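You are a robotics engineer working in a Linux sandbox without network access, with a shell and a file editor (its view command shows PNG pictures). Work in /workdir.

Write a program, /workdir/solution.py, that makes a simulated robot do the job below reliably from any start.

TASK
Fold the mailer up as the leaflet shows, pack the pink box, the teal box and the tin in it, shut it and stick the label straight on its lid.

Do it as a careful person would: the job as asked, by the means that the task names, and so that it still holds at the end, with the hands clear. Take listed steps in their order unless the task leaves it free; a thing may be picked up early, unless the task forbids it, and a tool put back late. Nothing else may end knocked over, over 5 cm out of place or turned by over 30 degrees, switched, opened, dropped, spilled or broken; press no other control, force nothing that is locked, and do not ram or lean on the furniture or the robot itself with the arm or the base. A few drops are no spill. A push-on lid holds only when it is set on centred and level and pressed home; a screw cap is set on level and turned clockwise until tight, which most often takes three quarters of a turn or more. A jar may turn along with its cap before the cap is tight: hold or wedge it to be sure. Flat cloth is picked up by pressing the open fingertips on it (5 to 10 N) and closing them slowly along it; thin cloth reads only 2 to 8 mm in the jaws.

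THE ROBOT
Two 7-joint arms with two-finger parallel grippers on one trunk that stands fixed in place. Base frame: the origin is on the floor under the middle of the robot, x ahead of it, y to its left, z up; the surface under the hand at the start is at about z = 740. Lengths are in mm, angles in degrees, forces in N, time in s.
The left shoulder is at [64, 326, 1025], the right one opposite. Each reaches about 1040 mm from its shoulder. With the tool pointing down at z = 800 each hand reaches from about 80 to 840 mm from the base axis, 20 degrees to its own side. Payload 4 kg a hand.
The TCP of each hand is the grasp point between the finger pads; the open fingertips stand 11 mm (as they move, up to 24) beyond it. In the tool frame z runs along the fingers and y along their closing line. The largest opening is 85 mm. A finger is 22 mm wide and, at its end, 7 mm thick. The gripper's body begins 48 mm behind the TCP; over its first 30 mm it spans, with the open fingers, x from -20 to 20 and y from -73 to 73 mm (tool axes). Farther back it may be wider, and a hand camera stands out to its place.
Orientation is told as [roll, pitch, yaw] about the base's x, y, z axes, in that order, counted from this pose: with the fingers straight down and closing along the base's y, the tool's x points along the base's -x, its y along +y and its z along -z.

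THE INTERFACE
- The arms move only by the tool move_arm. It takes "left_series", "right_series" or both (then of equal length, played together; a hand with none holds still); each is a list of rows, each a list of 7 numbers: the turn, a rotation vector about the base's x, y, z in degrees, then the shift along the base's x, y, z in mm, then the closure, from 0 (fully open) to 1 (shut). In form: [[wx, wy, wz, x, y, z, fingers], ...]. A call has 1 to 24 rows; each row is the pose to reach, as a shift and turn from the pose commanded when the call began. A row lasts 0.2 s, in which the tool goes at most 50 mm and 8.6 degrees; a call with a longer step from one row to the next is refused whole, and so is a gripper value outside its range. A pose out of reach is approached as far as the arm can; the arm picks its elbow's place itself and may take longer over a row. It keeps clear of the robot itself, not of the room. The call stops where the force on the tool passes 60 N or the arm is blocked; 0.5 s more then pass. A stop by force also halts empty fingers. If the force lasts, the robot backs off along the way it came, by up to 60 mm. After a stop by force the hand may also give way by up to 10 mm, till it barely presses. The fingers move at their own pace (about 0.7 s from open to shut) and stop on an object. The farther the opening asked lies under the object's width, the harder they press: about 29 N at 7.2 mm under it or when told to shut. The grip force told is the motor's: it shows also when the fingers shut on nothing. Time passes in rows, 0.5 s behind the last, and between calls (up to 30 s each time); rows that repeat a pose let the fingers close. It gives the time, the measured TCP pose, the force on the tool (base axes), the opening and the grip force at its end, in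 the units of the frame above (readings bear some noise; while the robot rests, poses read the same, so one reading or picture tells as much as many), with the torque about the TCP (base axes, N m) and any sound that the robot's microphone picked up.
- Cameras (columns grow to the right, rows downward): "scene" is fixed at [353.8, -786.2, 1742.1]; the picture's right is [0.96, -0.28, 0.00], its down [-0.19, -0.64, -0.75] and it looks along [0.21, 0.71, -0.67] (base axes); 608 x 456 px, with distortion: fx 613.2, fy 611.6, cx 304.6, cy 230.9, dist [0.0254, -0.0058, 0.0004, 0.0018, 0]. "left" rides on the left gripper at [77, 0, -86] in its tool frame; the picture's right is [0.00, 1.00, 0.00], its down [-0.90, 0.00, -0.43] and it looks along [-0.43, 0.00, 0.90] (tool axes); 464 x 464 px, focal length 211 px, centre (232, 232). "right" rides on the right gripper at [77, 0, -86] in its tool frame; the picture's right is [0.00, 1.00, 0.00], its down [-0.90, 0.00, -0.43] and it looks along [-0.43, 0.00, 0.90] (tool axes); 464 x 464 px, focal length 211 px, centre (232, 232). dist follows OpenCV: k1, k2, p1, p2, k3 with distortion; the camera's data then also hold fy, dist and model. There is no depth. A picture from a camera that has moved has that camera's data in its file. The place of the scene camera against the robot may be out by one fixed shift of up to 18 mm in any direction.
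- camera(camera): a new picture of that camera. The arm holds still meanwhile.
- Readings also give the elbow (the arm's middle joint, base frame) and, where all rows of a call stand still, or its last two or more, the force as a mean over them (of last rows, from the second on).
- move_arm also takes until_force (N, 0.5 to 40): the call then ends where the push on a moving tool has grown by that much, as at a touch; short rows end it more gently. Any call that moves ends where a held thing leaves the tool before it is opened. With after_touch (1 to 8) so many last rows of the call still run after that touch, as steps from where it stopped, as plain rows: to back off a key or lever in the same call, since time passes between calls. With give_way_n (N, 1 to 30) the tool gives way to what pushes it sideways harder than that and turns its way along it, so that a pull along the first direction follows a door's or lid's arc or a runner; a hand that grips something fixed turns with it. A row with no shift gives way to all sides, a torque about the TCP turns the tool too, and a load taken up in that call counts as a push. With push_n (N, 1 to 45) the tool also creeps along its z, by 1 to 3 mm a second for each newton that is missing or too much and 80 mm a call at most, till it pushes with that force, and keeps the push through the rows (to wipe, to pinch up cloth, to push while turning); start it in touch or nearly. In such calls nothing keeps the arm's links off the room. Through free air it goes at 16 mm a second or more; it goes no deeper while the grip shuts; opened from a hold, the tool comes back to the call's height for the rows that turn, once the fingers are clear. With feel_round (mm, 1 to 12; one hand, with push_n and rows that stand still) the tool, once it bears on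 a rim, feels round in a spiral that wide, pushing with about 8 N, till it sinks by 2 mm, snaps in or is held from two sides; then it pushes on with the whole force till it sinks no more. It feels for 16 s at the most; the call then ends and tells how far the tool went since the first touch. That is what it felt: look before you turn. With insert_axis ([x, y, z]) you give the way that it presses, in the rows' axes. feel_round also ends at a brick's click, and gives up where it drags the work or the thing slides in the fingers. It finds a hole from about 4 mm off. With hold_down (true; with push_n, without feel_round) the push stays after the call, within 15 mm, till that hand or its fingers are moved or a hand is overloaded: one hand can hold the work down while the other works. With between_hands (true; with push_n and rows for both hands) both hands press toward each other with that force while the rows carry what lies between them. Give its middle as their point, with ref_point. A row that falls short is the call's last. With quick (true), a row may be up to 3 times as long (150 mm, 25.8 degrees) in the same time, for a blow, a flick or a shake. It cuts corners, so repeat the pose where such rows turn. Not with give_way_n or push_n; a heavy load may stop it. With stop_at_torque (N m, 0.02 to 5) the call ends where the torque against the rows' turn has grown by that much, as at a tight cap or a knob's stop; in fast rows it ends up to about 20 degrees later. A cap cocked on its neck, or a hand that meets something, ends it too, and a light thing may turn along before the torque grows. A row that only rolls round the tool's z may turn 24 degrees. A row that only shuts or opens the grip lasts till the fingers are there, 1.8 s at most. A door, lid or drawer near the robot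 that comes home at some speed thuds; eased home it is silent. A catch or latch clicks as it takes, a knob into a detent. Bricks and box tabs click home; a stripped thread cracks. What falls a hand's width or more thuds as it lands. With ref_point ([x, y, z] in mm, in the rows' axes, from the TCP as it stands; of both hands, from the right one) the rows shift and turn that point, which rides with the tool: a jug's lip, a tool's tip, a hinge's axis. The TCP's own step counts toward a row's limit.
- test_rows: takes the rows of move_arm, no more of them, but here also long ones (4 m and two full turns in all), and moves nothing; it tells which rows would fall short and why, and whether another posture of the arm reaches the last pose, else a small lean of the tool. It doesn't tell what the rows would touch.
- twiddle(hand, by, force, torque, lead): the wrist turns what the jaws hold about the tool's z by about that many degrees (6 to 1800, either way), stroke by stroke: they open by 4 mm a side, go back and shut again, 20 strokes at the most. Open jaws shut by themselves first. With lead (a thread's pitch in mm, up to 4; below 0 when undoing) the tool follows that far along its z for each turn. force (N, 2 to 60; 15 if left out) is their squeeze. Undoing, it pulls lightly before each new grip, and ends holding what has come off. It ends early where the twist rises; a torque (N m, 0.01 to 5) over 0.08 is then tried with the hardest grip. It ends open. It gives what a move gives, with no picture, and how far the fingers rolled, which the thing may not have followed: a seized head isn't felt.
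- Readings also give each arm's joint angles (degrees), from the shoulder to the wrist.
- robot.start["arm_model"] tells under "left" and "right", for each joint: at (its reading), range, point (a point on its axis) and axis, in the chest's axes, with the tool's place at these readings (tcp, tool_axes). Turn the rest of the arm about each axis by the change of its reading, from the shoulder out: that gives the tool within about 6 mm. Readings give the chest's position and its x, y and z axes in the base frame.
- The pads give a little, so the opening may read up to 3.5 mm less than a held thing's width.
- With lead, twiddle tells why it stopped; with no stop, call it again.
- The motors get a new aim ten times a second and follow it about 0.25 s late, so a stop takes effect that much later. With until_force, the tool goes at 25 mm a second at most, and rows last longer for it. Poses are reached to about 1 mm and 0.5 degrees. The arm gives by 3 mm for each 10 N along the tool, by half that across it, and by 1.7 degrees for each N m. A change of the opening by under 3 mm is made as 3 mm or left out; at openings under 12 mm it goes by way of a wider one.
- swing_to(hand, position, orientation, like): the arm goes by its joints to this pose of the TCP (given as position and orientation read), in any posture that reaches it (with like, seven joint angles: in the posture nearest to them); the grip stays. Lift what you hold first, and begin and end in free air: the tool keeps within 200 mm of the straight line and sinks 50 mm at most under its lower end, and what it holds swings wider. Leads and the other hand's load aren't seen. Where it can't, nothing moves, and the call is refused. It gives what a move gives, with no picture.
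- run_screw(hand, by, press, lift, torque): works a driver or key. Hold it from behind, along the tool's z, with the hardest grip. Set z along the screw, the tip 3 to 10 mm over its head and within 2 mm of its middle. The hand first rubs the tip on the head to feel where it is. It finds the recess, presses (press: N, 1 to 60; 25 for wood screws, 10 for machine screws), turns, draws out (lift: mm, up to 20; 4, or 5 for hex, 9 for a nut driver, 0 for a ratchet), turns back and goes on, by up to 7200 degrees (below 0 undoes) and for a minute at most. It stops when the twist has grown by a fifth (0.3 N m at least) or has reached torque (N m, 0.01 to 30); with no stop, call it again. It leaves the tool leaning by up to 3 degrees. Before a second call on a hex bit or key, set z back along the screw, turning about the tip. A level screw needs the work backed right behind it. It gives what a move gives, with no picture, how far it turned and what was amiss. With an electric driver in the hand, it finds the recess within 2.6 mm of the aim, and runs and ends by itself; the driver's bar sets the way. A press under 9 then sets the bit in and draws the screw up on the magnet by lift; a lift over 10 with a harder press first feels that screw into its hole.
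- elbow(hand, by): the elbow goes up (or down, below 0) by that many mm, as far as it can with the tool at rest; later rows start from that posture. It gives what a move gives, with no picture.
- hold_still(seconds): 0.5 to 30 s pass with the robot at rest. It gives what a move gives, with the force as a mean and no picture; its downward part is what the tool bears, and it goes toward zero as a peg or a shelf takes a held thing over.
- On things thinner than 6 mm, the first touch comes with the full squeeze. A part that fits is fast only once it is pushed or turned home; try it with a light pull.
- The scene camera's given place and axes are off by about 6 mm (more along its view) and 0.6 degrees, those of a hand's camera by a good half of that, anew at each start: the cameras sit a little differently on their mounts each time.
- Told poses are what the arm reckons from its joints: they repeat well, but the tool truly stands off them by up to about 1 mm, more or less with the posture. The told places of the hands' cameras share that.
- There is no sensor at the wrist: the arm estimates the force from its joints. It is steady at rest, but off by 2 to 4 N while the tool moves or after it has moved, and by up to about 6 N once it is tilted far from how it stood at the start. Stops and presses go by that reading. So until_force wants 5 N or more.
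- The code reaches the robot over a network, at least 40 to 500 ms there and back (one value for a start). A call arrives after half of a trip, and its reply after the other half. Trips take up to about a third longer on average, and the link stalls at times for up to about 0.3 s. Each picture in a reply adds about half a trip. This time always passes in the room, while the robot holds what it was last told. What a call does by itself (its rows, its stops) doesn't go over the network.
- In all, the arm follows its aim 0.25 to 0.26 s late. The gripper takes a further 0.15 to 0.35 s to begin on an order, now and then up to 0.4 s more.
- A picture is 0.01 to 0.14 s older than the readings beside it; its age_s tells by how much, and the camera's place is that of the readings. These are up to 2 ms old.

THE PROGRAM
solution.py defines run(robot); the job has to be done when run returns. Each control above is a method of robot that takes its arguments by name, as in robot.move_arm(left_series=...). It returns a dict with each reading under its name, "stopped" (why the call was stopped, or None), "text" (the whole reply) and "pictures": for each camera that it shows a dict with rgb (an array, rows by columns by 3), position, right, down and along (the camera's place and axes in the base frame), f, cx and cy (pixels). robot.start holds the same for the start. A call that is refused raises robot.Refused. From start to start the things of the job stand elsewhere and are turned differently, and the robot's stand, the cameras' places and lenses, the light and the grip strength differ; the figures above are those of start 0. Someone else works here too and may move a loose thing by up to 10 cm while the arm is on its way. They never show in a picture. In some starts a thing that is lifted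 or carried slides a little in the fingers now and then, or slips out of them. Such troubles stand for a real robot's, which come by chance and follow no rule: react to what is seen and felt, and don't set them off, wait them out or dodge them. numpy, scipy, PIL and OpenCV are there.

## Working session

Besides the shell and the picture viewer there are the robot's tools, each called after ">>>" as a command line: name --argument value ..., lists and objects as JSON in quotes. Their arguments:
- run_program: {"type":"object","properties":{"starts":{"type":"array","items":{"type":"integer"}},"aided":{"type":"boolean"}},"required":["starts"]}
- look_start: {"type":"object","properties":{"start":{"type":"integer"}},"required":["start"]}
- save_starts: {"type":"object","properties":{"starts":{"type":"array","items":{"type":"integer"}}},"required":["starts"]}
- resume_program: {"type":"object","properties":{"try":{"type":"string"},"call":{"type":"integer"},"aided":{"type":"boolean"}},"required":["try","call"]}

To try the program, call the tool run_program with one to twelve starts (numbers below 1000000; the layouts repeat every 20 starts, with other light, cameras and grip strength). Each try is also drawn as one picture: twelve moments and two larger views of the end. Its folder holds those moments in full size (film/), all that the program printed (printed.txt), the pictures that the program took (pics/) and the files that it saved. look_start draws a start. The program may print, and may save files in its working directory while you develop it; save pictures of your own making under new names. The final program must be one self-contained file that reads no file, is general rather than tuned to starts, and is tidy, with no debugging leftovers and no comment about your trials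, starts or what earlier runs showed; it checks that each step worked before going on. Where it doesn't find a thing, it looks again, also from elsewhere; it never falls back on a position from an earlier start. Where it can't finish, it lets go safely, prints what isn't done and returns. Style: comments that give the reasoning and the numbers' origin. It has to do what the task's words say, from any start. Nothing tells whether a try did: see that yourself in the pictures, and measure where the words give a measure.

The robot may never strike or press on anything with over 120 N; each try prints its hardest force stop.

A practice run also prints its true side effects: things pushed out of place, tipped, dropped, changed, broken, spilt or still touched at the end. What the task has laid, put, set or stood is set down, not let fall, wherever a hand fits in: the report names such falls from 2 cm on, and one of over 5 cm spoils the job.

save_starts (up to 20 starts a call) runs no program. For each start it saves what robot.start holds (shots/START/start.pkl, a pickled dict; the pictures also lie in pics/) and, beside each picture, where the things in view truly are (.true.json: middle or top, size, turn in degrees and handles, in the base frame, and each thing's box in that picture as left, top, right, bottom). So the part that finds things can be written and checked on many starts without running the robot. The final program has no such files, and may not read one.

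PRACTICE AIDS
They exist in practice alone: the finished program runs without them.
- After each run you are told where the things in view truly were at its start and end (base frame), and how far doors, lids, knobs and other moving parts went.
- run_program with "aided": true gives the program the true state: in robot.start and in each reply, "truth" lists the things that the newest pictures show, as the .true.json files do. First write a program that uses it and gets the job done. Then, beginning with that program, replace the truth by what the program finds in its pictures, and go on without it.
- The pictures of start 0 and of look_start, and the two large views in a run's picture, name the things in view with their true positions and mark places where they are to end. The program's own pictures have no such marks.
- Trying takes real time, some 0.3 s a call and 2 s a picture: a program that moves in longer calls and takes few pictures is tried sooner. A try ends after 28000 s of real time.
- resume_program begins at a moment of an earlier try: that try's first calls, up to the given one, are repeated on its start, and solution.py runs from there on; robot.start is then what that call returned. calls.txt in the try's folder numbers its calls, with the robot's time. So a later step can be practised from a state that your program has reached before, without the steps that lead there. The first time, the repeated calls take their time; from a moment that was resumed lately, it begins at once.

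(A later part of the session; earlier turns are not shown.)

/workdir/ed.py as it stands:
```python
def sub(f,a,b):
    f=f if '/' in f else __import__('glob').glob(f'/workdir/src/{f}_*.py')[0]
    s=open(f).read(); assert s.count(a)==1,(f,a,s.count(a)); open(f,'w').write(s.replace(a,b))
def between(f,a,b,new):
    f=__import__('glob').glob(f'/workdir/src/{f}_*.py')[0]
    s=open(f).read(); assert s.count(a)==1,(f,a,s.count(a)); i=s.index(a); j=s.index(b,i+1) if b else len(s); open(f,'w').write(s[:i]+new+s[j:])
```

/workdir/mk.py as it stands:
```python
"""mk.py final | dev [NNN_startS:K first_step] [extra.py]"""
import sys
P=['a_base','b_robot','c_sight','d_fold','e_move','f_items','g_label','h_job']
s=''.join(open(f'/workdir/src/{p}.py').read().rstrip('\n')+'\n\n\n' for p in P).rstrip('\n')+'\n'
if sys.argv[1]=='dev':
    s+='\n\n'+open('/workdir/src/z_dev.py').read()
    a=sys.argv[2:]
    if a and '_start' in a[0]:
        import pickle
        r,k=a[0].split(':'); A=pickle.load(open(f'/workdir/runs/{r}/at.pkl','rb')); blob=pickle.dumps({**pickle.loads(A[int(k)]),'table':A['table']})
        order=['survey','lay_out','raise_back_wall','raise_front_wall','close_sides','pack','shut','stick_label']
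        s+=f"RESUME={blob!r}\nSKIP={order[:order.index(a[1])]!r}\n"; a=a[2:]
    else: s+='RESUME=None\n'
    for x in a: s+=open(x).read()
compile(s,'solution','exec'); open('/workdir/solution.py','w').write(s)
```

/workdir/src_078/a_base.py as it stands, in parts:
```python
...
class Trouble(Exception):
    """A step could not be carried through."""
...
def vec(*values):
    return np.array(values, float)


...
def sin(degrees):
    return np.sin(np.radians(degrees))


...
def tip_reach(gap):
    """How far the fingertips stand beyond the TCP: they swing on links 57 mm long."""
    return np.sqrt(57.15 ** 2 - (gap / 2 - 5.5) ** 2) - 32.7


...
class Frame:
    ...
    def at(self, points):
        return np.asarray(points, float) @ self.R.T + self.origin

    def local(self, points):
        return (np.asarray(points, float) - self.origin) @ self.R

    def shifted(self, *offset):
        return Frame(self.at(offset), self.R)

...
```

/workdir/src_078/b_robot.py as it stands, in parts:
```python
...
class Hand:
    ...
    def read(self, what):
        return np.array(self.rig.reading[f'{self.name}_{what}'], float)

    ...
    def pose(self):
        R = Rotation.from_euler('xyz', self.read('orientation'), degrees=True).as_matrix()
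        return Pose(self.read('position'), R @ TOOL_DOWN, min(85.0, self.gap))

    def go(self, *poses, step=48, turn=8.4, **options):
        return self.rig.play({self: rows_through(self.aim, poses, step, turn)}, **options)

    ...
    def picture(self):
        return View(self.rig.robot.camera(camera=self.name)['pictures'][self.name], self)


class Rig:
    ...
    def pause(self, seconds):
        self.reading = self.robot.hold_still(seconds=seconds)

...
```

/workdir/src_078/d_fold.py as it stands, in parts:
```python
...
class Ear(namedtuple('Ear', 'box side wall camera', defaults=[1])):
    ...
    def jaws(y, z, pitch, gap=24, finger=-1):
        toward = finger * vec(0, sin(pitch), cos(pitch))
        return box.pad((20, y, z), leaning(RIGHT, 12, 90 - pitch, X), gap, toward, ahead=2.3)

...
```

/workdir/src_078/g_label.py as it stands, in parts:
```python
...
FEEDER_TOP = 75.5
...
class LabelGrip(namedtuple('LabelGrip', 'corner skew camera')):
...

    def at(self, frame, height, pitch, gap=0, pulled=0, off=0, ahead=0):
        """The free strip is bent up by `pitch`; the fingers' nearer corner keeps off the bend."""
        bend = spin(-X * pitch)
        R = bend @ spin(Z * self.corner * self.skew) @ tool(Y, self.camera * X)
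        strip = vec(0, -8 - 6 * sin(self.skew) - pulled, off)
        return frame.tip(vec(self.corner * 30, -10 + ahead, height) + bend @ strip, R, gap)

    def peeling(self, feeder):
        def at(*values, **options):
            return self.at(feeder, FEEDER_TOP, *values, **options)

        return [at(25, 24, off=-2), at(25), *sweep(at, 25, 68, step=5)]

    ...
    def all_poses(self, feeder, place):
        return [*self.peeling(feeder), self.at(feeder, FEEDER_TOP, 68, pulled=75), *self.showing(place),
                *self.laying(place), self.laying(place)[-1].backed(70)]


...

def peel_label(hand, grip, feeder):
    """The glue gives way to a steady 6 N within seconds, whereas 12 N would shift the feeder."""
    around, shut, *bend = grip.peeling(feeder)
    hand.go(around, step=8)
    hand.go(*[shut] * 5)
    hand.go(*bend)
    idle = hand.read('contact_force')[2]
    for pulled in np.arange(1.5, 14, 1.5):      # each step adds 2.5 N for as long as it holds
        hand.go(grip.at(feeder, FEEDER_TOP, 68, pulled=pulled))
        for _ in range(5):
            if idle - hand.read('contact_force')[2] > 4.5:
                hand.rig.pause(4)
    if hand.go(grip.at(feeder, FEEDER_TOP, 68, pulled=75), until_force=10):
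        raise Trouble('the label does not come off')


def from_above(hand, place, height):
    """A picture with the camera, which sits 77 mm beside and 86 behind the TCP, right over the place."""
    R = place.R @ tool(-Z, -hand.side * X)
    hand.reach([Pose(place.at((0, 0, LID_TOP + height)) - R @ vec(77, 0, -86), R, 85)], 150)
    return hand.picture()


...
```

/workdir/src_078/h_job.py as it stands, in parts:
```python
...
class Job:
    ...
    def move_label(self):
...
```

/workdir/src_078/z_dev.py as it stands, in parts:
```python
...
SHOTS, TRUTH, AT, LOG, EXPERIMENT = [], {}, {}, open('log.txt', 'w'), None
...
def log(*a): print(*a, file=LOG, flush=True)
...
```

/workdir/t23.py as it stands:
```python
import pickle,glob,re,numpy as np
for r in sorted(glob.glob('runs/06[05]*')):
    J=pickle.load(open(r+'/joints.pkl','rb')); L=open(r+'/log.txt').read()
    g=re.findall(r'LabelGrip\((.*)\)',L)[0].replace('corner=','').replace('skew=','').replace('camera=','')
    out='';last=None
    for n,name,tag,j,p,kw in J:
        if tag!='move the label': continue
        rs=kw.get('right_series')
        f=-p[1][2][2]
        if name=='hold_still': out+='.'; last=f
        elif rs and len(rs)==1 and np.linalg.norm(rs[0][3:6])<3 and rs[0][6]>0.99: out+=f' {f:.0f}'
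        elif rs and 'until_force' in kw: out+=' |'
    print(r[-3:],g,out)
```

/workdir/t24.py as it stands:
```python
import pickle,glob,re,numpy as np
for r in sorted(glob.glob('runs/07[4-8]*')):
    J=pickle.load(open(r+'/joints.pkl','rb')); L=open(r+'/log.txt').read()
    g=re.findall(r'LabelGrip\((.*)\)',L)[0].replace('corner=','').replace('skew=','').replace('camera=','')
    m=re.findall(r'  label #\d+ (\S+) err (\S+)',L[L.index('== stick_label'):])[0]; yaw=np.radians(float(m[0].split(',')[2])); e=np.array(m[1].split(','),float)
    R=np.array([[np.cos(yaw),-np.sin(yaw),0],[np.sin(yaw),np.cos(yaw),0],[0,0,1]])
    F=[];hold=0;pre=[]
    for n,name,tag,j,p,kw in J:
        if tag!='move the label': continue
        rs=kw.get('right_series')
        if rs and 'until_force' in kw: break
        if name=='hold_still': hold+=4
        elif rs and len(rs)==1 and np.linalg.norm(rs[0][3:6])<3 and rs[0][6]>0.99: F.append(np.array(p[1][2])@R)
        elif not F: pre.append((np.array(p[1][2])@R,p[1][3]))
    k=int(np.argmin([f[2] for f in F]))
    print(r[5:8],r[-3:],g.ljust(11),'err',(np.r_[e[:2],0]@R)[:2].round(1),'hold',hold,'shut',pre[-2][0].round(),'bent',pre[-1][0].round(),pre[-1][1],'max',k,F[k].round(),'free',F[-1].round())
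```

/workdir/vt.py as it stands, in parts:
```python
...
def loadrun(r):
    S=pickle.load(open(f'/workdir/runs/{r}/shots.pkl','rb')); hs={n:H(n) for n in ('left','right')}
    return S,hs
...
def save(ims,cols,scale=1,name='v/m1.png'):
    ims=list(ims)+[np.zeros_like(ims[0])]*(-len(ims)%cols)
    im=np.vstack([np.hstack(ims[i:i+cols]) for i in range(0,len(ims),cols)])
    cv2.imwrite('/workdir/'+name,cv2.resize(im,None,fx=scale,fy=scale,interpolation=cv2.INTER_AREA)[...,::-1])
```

```bash
cd /workdir && cat > e1.py <<'E'
from ed import *
sub('g','def at(self, frame, height, pitch, gap=0, pulled=0, off=0, ahead=0):','def at(self, frame, height, pitch, gap=0, off=0, ahead=0):')
sub('g','vec(0, -8 - 6 * sin(self.skew) - pulled, off)','vec(0, -8 - 6 * sin(self.skew), off)')
sub('g','self.at(feeder, FEEDER_TOP, 68, pulled=75), *self.showing','self.at(feeder, FEEDER_TOP + 70, 68), *self.showing')
between('g','def peel_label','def from_above','''def peel_label(hand, grip, feeder):
    """Square to the feeder, a steady 6 N peels it in seconds. Aslant it needs 12 N and slips from the jaws."""
    around, shut, *bend = grip.peeling(feeder)
    hand.go(around, step=8)
    hand.go(*[shut] * 5)
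    hand.go(*bend)
    idle = hand.read('contact_force')[2]
    for up in np.arange(1.5, 14, 1.5):      # each step adds 2.5 N for as long as it holds
        hand.go(grip.at(feeder, FEEDER_TOP + up, 68, ahead=min(0.4 * up, 2.5)))     # the wrist gives backward
        for _ in range(5):
            if idle - hand.read('contact_force')[2] > 4.5:
                hand.rig.pause(4)
    if hand.go(grip.at(feeder, FEEDER_TOP + 70, 68), until_force=10):
        raise Trouble('the label does not come off')


''')
E
python3 e1.py; python3 mk.py dev 078_start114:298 stick_label; (python3 dry.py 0 1 2 3 4 5 6 7 8 9 > v/d1.txt 2>&1 & python3 dry.py 10 11 12 13 14 15 16 17 18 19 > v/d2.txt 2>&1; wait; cat v/d1.txt v/d2.txt | grep -o "^[0-9]* \|label.*\|Trouble.*\|Error.*" | paste - - | tr '\n' ';')
```

```text
0 	label r(1, 15, 1) | low {};1 	label r(-1, 30, -1) | low {};2 	label r(1, 0, 1) | low {};3 	label r(-1, 30, 1) | low {};4 	label r(-1, 15, 1) | low {};5 	label r(-1, 30, 1) | low {};6 	label r(-1, 15, 1) | low {'drag the mailer:l': 3};7 	label r(-1, 15, 1) | low {};8 	label r(1, 0, 1) | low {};9 	label r(-1, 15, 1) | low {};10 	label r(-1, 15, 1) | low {};11 	label r(1, 0, 1) | low {};12 	label r(-1, 15, 1) | low {};13 	label r(-1, 30, -1) | low {};14 	label r(1, 0, 1) | low {};15 	label r(-1, 15, 1) | low {};16 	label r(-1, 15, 1) | low {};17 	label r(-1, 30, -1) | low {};18 	label r(-1, 30, 1) | low {};19 	label r(1, 0, 1) | low {};
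```

>>> resume_program --try "078_start114" --call 298 --aided true

```text
start 114: the program ran to its end; ended at 1088 s after 114 calls; force stops 0; side effects: none; picture: runs/080_start114/film.png
truly, at the start (base frame, mm): mailer middle [584.0, -49.0, 741.0], turned -100.0 degrees; pink box middle [716.0, 134.0, 752.0], turned -50.0 degrees; mailer inside top [588.0, -50.0, 743.0], turned -100.0 degrees; teal box middle [654.0, 346.0, 752.0], turned 8.0 degrees; tin middle [869.0, 175.0, 750.0], turned 27.0 degrees; label middle [603.0, -409.0, 816.0], turned -75.0 degrees; mailer right front ear middle [492.0, -146.0, 741.0], turned to -0.0 degrees (shut 90.0, open 0.0); mailer left front ear middle [532.0, 73.0, 741.0], turned to -0.0 degrees (shut 90.0, open 0.0); mailer left inner wall middle [614.0, 121.0, 741.0], turned to 0.0 degrees (shut 90.0, open 0.0); mailer left wall top middle [610.0, 94.0, 741.0], turned to 0.0 degrees (shut 90.0, open 0.0); mailer right outer wall middle [563.0, -165.0, 741.0], turned to -0.0 degrees (shut 90.0, open 0.0); mailer right wall top middle [558.0, -193.0, 741.0], turned to 0.0 degrees (shut 90.0, open 0.0); mailer front wall middle [511.0, -36.0, 741.0], turned to 0.0 degrees (shut 90.0, open 0.0); mailer right inner wall middle [553.0, -219.0, 741.0], turned to 0.0 degrees (shut 90.0, open 0.0); mailer left outer wall middle [605.0, 67.0, 741.0], turned to -0.0 degrees (shut 90.0, open 0.0); mailer right back ear middle [635.0, -172.0, 741.0], turned to 0.0 degrees (shut 90.0, open 0.0)
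truly, at the end (base frame, mm): mailer middle [578.0, 41.0, 741.0], turned -87.0 degrees; mailer inside top [582.0, 41.0, 743.0], turned -87.0 degrees; label middle [580.0, 22.0, 790.0], turned -88.0 degrees; label feeder middle [655.0, -398.0, 777.0], turned -73.0 degrees; mailer left wall top middle [574.0, 131.0, 790.0], turned to 91.5 degrees (shut 90.0, open 0.0); clear hood middle [633.0, 535.0, 768.0], turned -90.0 degrees; mailer left outer wall middle [573.0, 134.0, 766.0], turned to 89.4 degrees (shut 90.0, open 0.0); mailer left inner wall middle [574.0, 127.0, 767.0], turned to 87.6 degrees (shut 90.0, open 0.0); mailer right wall top middle [582.0, -49.0, 791.0], turned to 90.2 degrees (shut 90.0, open 0.0); mailer lid middle [578.0, 41.0, 788.0], turned to 91.5 degrees (shut 90.0, open 0.0); mailer right outer wall middle [583.0, -53.0, 766.0], turned to 89.4 degrees (shut 90.0, open 0.0); mailer front wall middle [528.0, 38.0, 766.0], turned to 89.3 degrees (shut 90.0, open 0.0); mailer tuck flap middle [531.0, 38.0, 765.0], turned to 88.0 degrees (shut 90.0, open 0.0); mailer right inner wall middle [582.0, -46.0, 767.0], turned to 88.9 degrees (shut 90.0, open 0.0); rose gold name plate middle [783.0, 462.0, 760.0], turned -90.0 degrees; mailer right lid wing middle [582.0, -39.0, 771.0], turned to 96.9 degrees (shut 90.0, open 0.0)
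truly, parts that move: mailer right front ear turns from 90 (shut) to 0 (open) degrees: -0 at the start, -74.3 to 151.7 on the way, 89.4 at the end; mailer left front ear turns from 90 (shut) to 0 (open) degrees: -0 at the start, -74.5 to 143.1 on the way, 89.4 at the end; mailer left inner wall turns from 90 (shut) to 0 (open) degrees: 0 at the start, -0.1 to 109.3 on the way, 87.6 at the end; mailer left wall top turns from 90 (shut) to 0 (open) degrees: 0 at the start, -0.6 to 97.5 on the way, 91.5 at the end; mailer right outer wall turns from 90 (shut) to 0 (open) degrees: -0 at the start, -0 to 90.5 on the way, 89.4 at the end; mailer right wall top turns from 90 (shut) to 0 (open) degrees: 0 at the start, 0 to 98.5 on the way, 90.2 at the end; mailer front wall turns from 90 (shut) to 0 (open) degrees: 0 at the start, -1.3 to 159.4 on the way, 89.3 at the end; mailer right inner wall turns from 90 (shut) to 0 (open) degrees: 0 at the start, 0 to 109.4 on the way, 88.9 at the end
While trying to move the label: the label is not in the fingers
The mailer is folded, packed, shut and labelled.
```

```bash
cd /workdir && cat runs/080*/log.txt | cut -c1-140; sed -i "s#runs/06\[05\]\*#runs/080*#" t23.py; python3 t23.py; sed -i "s#runs/07\[4-8\]\*#runs/080*#" t24.py; python3 t24.py
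```

```text
== stick_label () #0 t=770
move the label #0
  label #2 603,-409,-75 err -1.0,1.6,0.0
  label grip right LabelGrip(corner=1, skew=0, camera=1)
   stop #48 stopped in row 1 (right hand): the held thing left the tool; the commanded pose is now the measured one []
!! While trying to move the label: the label is not in the fingers
   swing right #64
  look #68 t=983 q=0.94 577,40,-87 err -0.8,1.2,-0.2 
  on lid None None
move the label #68
  label #70 604,-413,-73 err -0.9,1.2,0.2
  label grip right LabelGrip(corner=1, skew=0, camera=1)
   in hand [-0.4 -1.6  0. ] -0.8 0.84 ('true', array([ 0.,  1., 77.]), 1)
   swing right #102
  look #105 t=1061 q=0.97 577,40,-87 err -0.6,1.2,-0.3 
  on lid 580,22,-88 err -2.1,1.4,0.0 tilt 3 (array([17.8,  0.7,  0. ]), np.float64(-0.7))
  look #113 t=1084 q=0.90 578,41,-87 err -0.3,0.6,-0.3 
  on lid 580,22,-88 err -1.6,1.7,0.3 tilt 3 (array([17.9, -0.1,  0. ]), np.float64(-0.4))
!! The mailer is folded, packed, shut and labelled.
end 114 1087.7
114 1, 0, 1  3 8..... 8..... 8..... 7..... 7..... 11..... 6.. 1 0 | -2 2 3. 2 1 1 2 2 2 |
080 114 1, 0, 1     err [-1.8 -0.6] hold 128 shut [-0.  3. -3.] bent [-1. -0. -0.] 0.3 max 6 [ -4.   1. -11.] free [ 2.  0. -0.]
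```

```bash
cd /workdir && cat > x_peel3.py <<'E'

def EXPERIMENT(job):
    global peel_label
    def peel(hand, grip, feeder):
        around, shut, *bend = grip.peeling(feeder)
        def note(k):
            t, f = TRUTH['label'], TRUTH['label feeder']
            log(k, (hand.read('contact_force') @ feeder.R).round(1), hand.gap, float(hand.read('grasp_force')), 'label', feeder.local(t['centre']).round(1), t.get('tilt'), t['yaw'], 'feeder', feeder.local(f['centre']).round(1), f.get('tilt'), 'tip', feeder.local(hand.pose.p + hand.pose.R[:, 2] * tip_reach(0)).round(1))
        hand.go(around, step=8); hand.picture(); note('around'); hand.go(*[shut] * 5); hand.picture(); note('shut'); hand.go(*bend); hand.picture(); note('bent')
        for up, ahead, side in STEPS:
            hand.go(grip.at(feeder.shifted(side, 0, 0), FEEDER_TOP + up, 68, ahead=ahead)); hand.rig.pause(4); hand.picture(); note((up, ahead, side))
        raise SystemExit
    peel_label = peel
    job.move_label()
STEPS = [(1.5, 0.6, 0), (3, 1.2, 0), (3, 2.4, 0), (3, 3.6, 0), (3, 2, -1.5), (3, 2, -3), (3, 2, 1.5), (3, 2, 3)]
E
python3 mk.py dev 078_start114:298 stick_label x_peel3.py
```

```text
(no output)
```

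>>> resume_program --try "078_start114" --call 298 --aided true

```text
start 114: the program ran to its end; ended at 838 s after 34 calls; force stops 0; side effects: rp label is still touched; picture: runs/081_start114/film.png
truly, at the start (base frame, mm): mailer middle [584.0, -49.0, 741.0], turned -100.0 degrees; pink box middle [716.0, 134.0, 752.0], turned -50.0 degrees; mailer inside top [588.0, -50.0, 743.0], turned -100.0 degrees; teal box middle [654.0, 346.0, 752.0], turned 8.0 degrees; tin middle [869.0, 175.0, 750.0], turned 27.0 degrees; label middle [603.0, -409.0, 816.0], turned -75.0 degrees; mailer right front ear middle [492.0, -146.0, 741.0], turned to -0.0 degrees (shut 90.0, open 0.0); mailer left front ear middle [532.0, 73.0, 741.0], turned to -0.0 degrees (shut 90.0, open 0.0); mailer left inner wall middle [614.0, 121.0, 741.0], turned to 0.0 degrees (shut 90.0, open 0.0); mailer left wall top middle [610.0, 94.0, 741.0], turned to 0.0 degrees (shut 90.0, open 0.0); mailer right outer wall middle [563.0, -165.0, 741.0], turned to -0.0 degrees (shut 90.0, open 0.0); mailer right wall top middle [558.0, -193.0, 741.0], turned to 0.0 degrees (shut 90.0, open 0.0); mailer front wall middle [511.0, -36.0, 741.0], turned to 0.0 degrees (shut 90.0, open 0.0); mailer right inner wall middle [553.0, -219.0, 741.0], turned to 0.0 degrees (shut 90.0, open 0.0); mailer left outer wall middle [605.0, 67.0, 741.0], turned to -0.0 degrees (shut 90.0, open 0.0); mailer right back ear middle [635.0, -172.0, 741.0], turned to 0.0 degrees (shut 90.0, open 0.0)
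truly, at the end (base frame, mm): label middle [606.0, -409.0, 826.0], turned -75.0 degrees; label feeder middle [654.0, -395.0, 777.0], turned -75.0 degrees; mailer left wall top middle [573.0, 130.0, 790.0], turned to 91.6 degrees (shut 90.0, open 0.0); clear hood middle [633.0, 535.0, 768.0], turned -90.0 degrees; mailer left outer wall middle [573.0, 134.0, 766.0], turned to 89.4 degrees (shut 90.0, open 0.0); mailer left lid wing middle [574.0, 120.0, 771.0], turned to 96.5 degrees (shut 90.0, open 0.0); mailer right wall top middle [581.0, -50.0, 791.0], turned to 90.2 degrees (shut 90.0, open 0.0); mailer right inner wall middle [581.0, -46.0, 767.0], turned to 88.9 degrees (shut 90.0, open 0.0); mailer lid middle [578.0, 40.0, 788.0], turned to 91.3 degrees (shut 90.0, open 0.0); mailer front wall middle [527.0, 38.0, 766.0], turned to 89.1 degrees (shut 90.0, open 0.0); mailer tuck flap middle [530.0, 38.0, 765.0], turned to 88.1 degrees (shut 90.0, open 0.0); rose gold name plate middle [783.0, 462.0, 760.0], turned -90.0 degrees; white gold name plate middle [783.0, 510.0, 760.0], turned -90.0 degrees; mailer back wall middle [626.0, 43.0, 766.0], turned to 91.3 degrees (shut 90.0, open 0.0)
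truly, parts that move: mailer right front ear turns from 90 (shut) to 0 (open) degrees: -0 at the start, -0 to -0 on the way, -0 at the end; mailer left front ear turns from 90 (shut) to 0 (open) degrees: -0 at the start, -0 to -0 on the way, -0 at the end; mailer left inner wall turns from 90 (shut) to 0 (open) degrees: 0 at the start, 0 to 87.6 on the way, 87.6 at the end; mailer left wall top turns from 90 (shut) to 0 (open) degrees: 0 at the start, 0 to 91.6 on the way, 91.6 at the end; mailer right outer wall turns from 90 (shut) to 0 (open) degrees: -0 at the start, -0 to 89.4 on the way, 89.4 at the end; mailer right wall top turns from 90 (shut) to 0 (open) degrees: 0 at the start, 0 to 90.2 on the way, 90.2 at the end; mailer front wall turns from 90 (shut) to 0 (open) degrees: 0 at the start, 0 to 89.1 on the way, 89.1 at the end; mailer right inner wall turns from 90 (shut) to 0 (open) degrees: 0 at the start, 0 to 88.9 on the way, 88.9 at the end
```

```bash
cd /workdir && cat runs/081*/log.txt | cut -c1-170; python3 - <<'E'
from vt import *
S,hs=loadrun('081_start114'); ims=[]
for s in S[2:8]:
    ims.append(cv2.resize(s['pic']['rgb'][190:370,130:340],None,fx=2,fy=2,interpolation=cv2.INTER_CUBIC))
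save(ims,3)
E
```

```text
  label #2 603,-409,-75 err -1.0,1.5,0.4
  label grip right LabelGrip(corner=1, skew=0, camera=1)
around [ 0.3  1.7 -1.8] 24.4 0.1 label [ 1.7  0.5 76. ] 0 -75.0 feeder [ 1.8 53.4 37. ] 0 tip [ 29.6 -18.3  77.4]
shut [ 0.5  2.8 -3.5] 0.3 16.9 label [ 0.8  0.8 80. ] 0 -75.0 feeder [ 1.8 53.4 37. ] 0 tip [ 30.2 -17.7  79.4]
bent [1.4 0.2 1.3] 0.3 16.4 label [-0.2  1.1 85. ] 0 -75.0 feeder [ 1.8 53.4 37. ] 0 tip [ 30.3 -13.4  84.2]
(1.5, 0.6, 0) [ 3.3 -0.9 -2. ] 0.3 16.4 label [-0.2  1.1 85. ] 0 -75.0 feeder [ 1.8 53.4 37. ] 0 tip [ 30.5 -13.4  84.8]
(3, 1.2, 0) [ 3.  -1.8 -3.5] 0.3 16.9 label [-0.2  1.1 85. ] 0 -75.0 feeder [ 1.8 53.4 37. ] 0 tip [ 30.6 -13.5  85.2]
(3, 2.4, 0) [ 3.6 -3.2 -2.1] 0.3 16.5 label [-0.2  1.1 85. ] 0 -75.0 feeder [ 1.8 53.4 37. ] 0 tip [ 30.6 -13.2  85.2]
(3, 3.6, 0) [ 1.8 -5.  -0.9] 0.3 16.3 label [-0.2  1.1 85. ] 0 -75.0 feeder [ 1.8 53.4 37. ] 0 tip [ 30.6 -13.2  85.6]
(3, 2, -1.5) [ 0.9  0.8 -1.4] 0.3 16.4 label [-2.5  3.8 86. ] 5 -75.0 feeder [ 1.8 53.4 37. ] 0 tip [ 28.  -11.2  86.6]
(3, 2, -3) [ 1.8  1.7 -1.3] 0.3 17.0 label [-3.8  3.1 85. ] 4 -75.0 feeder [ 1.8 53.4 37. ] 0 tip [ 26.5 -11.5  86.5]
(3, 2, 1.5) [ 1.2  0.5 -1. ] 0.3 16.3 label [ 0.4  3.  86. ] 5 -75.0 feeder [ 1.8 53.4 37. ] 0 tip [ 31.6 -11.5  87. ]
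(3, 2, 3) [ 0.2  1.1 -1.8] 0.3 16.2 label [ 2.5  3.4 86. ] 5 -75.0 feeder [ 1.8 53.4 37. ] 0 tip [ 32.8 -11.2  86.8]
end 34 838.1
```

View /workdir/v/m1.png

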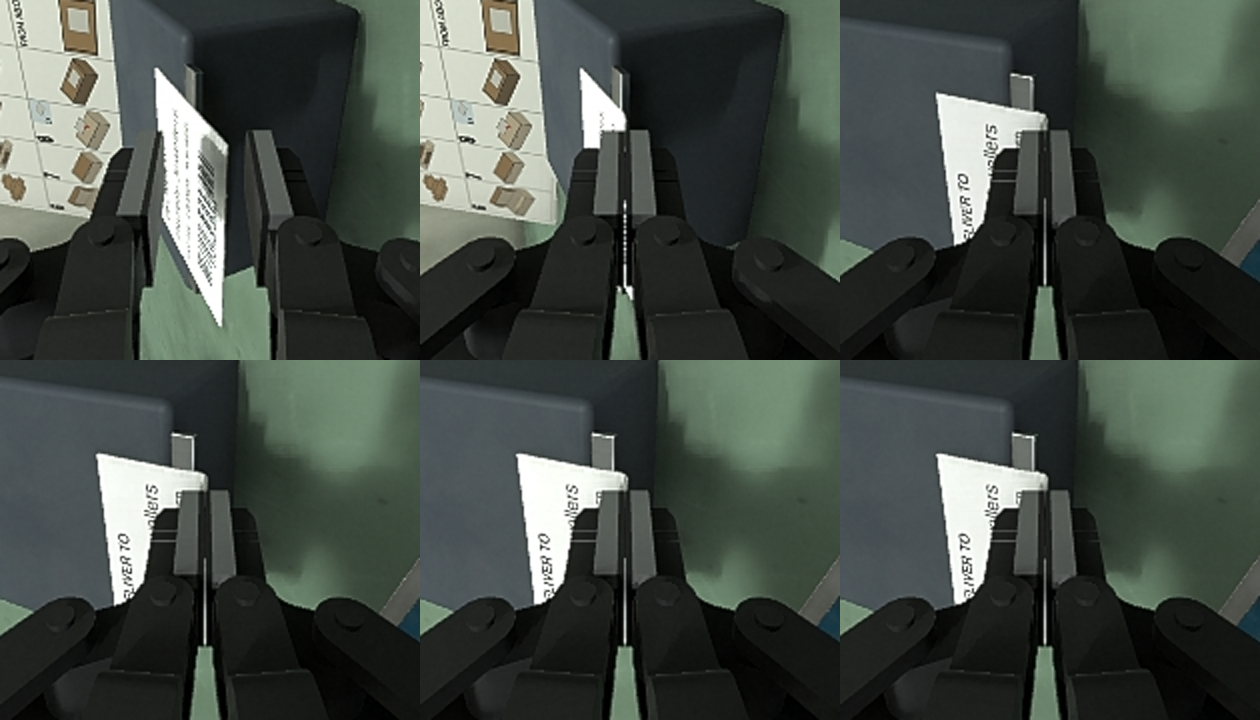

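```bash
cd /workdir; cat src/g_label.py; wc -l src/*.py; cat mk.py
```

```text
# ------------------------------------------------------------------------ the label
#
# Its frame has x along the lines of print and y toward the feeder. The 20 mm in front of
# the feeder's bar are free to take and bend easily.

FEEDER_TOP = 75.5
LID_TOP = 53
LABEL_PLACE = (19, 1.5, 0)  # the leaflet shows it right of the lid's middle


class LabelGrip(namedtuple('LabelGrip', 'corner skew camera')):
    """A pinch at a front corner, where the label peels easiest; the fingers point `skew` inward."""

    def at(self, frame, height, pitch, gap=0, off=0, ahead=0):
        """The free strip is bent up by `pitch`; the fingers' nearer corner keeps off the bend."""
        bend = spin(-X * pitch)
        R = bend @ spin(Z * self.corner * self.skew) @ tool(Y, self.camera * X)
        strip = vec(0, -8 - 6 * sin(self.skew), off)
        return frame.tip(vec(self.corner * 30, -10 + ahead, height) + bend @ strip, R, gap)

    def peeling(self, feeder):
        def at(*values, **options):
            return self.at(feeder, FEEDER_TOP, *values, **options)

        return [at(25, 24, off=-2), at(25), *sweep(at, 25, 68, step=5)]

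    def showing(self, place):
        return [self.at(place, LID_TOP + 100, 68), self.at(place, LID_TOP + 30, 12)]

    def laying(self, place):
        """The far edge, 40 mm from the bend, touches first and stays put while the rest comes down."""
        def at(z):
            return self.at(place, LID_TOP + z, 30, ahead=40 - np.sqrt(40 ** 2 - min(z, 20) ** 2))

        return sweep(at, 34, 5, step=4)

    def all_poses(self, feeder, place):
        return [*self.peeling(feeder), self.at(feeder, FEEDER_TOP + 70, 68), *self.showing(place),
                *self.laying(place), self.laying(place)[-1].backed(70)]


def choose_label_grip(rig, feeder, place):
    """The feeder stands on the right; which corner suits the arm depends on how it is turned."""
    best = (4, None, None)
    for side, skew, corner, camera in [*product([RIGHT], (15, 30, 0, 45), (RIGHT, LEFT), (1, -1)),
                                       *product([LEFT], (30, 15, 45), [LEFT], (-1, 1))]:
        hand, grip = rig.hands[side], LabelGrip(corner, skew, camera)
        room = hand.best_room(grip.all_poses(feeder, place), 190)
        best = max(best, (room, hand, grip), key=lambda choice: choice[0])
        if room >= ROOM - 2:
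            break
    if best[1] is None:
        raise Trouble('the label cannot be reached')
    return best[1:]


def peel_label(hand, grip, feeder):
    """Square to the feeder, a steady 6 N peels it in seconds. Aslant it needs 12 N and slips from the jaws."""
    around, shut, *bend = grip.peeling(feeder)
    hand.go(around, step=8)
    hand.go(*[shut] * 5)
    hand.go(*bend)
    idle = hand.read('contact_force')[2]
    for up in np.arange(1.5, 14, 1.5):      # each step adds 2.5 N for as long as it holds
        hand.go(grip.at(feeder, FEEDER_TOP + up, 68, ahead=min(0.4 * up, 2.5)))     # the wrist gives backward
        for _ in range(5):
            if idle - hand.read('contact_force')[2] > 4.5:
                hand.rig.pause(4)
    if hand.go(grip.at(feeder, FEEDER_TOP + 70, 68), until_force=10):
        raise Trouble('the label does not come off')


def from_above(hand, place, height):
    """A picture with the camera, which sits 77 mm beside and 86 behind the TCP, right over the place."""
    R = place.R @ tool(-Z, -hand.side * X)
    hand.reach([Pose(place.at((0, 0, LID_TOP + height)) - R @ vec(77, 0, -86), R, 85)], 150)
    return hand.picture()


def label_in_hand(other, place):
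    """Where to aim so that the label, as it sits in the fingers over the lid, lands on `place`."""
    def offset(state):
        return Frame((state['x'], state['y'], 0), spin(Z * state['yaw']))

    def solids(state):
        tilted = place.shifted(0, 0, LID_TOP + state['z']).hinged(vec(0, -10, 0), -X * state['tilt'])
        return [tilted.at(offset(state).at(SHEET))]

    shape = LABEL._replace(solids=solids)
    for height in (190, 230):
        views = [from_above(other, place, height)]
        state = search(shape, views, {'x': 0, 'y': 0, 'yaw': 0, 'z': 28, 'tilt': 19},   # it droops by 7
                       [{name: range(-15, 16, 3)} for name in ('x', 'y', 'yaw') * 2])
        state, quality = fit(shape, views, state, {**POSE_DOUBT, 'z': 4, 'tilt': 4})
        if quality > 0.4:
            return Frame(place.at(offset(state).local(np.zeros(3))), place.R @ offset(state).R.T)
    raise Trouble('the label is not in the fingers')


def label_at(views, place):
    return next((state for state in sightings(LABEL, views, LID_TOP - 1)
                 if np.linalg.norm(frame_of(state).origin - place.origin) < 35), None)


def lay_label(hand, grip, place):
    """Lay it on the lid; the other hand holds it there while the finger under it pulls off the glue."""
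    other = hand.rig.hands[-hand.side]

    def pressing(z):
        """On one finger's outer edge; the hand leans out, its camera behind, to leave the arms room."""
        return place.tip((-grip.corner * 12, 15, LID_TOP + z), leaning(other.side, 30, 0, Y),
                         spot=other.side * 7 * Y)

    for _ in range(3):
        hand.go(*grip.showing(place))
        aim = label_in_hand(other, place)
        other.reach([pressing(70), pressing(-10)], 150)
        hand.go(*grip.laying(aim), step=5)
        other.go(pressing(8))
        other.go(*[pressing(-10)] * 6, step=4)
        loose = grip.at(aim, LID_TOP + 5, 30, 10, off=5)
        hand.go(*[loose] * 5, loose.backed(40), step=3)
        hand.go(loose.backed(70).opened(0))     # if the label has come along, it is held again
        other.go(pressing(70))
        if label_at([from_above(other, place, 190)], place):
            return
        other.reach([other.parking()])
    raise Trouble('the label does not stay on the lid')


def press_label(hand, place):
    """Dab it all over, the edge that was held last; rubbing would drag the box along."""
    def at(x, y, z):
        return place.tip((x, y, LID_TOP + z), leaning(hand.side, 0, 0))

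    dabs = [at(x * way, y, z) for y, way in ((20, 1), (0, -1), (-20, 1))
            for x in (-28, -9.5, 9.5, 28) for z in (14, 2, -6, -6, 14)]
    hand.reach(dabs[::5], 130)
    hand.go(*dabs, dabs[-1].raised(70))


  188 src/a_base.py
  249 src/b_robot.py
  340 src/c_sight.py
  349 src/d_fold.py
  119 src/e_move.py
   80 src/f_items.py
  141 src/g_label.py
  350 src/h_job.py
  122 src/z_dev.py
   42 src/z_tools.py
 1980 total
"""mk.py final | dev [NNN_startS:K first_step] [extra.py]"""
import sys
P=['a_base','b_robot','c_sight','d_fold','e_move','f_items','g_label','h_job']
s=''.join(open(f'/workdir/src/{p}.py').read().rstrip('\n')+'\n\n\n' for p in P).rstrip('\n')+'\n'
if sys.argv[1]=='dev':
    s+='\n\n'+open('/workdir/src/z_dev.py').read()
    a=sys.argv[2:]
    if a and '_start' in a[0]:
        import pickle
        r,k=a[0].split(':'); A=pickle.load(open(f'/workdir/runs/{r}/at.pkl','rb')); blob=pickle.dumps({**pickle.loads(A[int(k)]),'table':A['table']})
        order=['survey','lay_out','raise_back_wall','raise_front_wall','close_sides','pack','shut','stick_label']
        s+=f"RESUME={blob!r}\nSKIP={order[:order.index(a[1])]!r}\n"; a=a[2:]
    else: s+='RESUME=None\n'
    for x in a: s+=open(x).read()
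compile(s,'solution','exec'); open('/workdir/solution.py','w').write(s)
```

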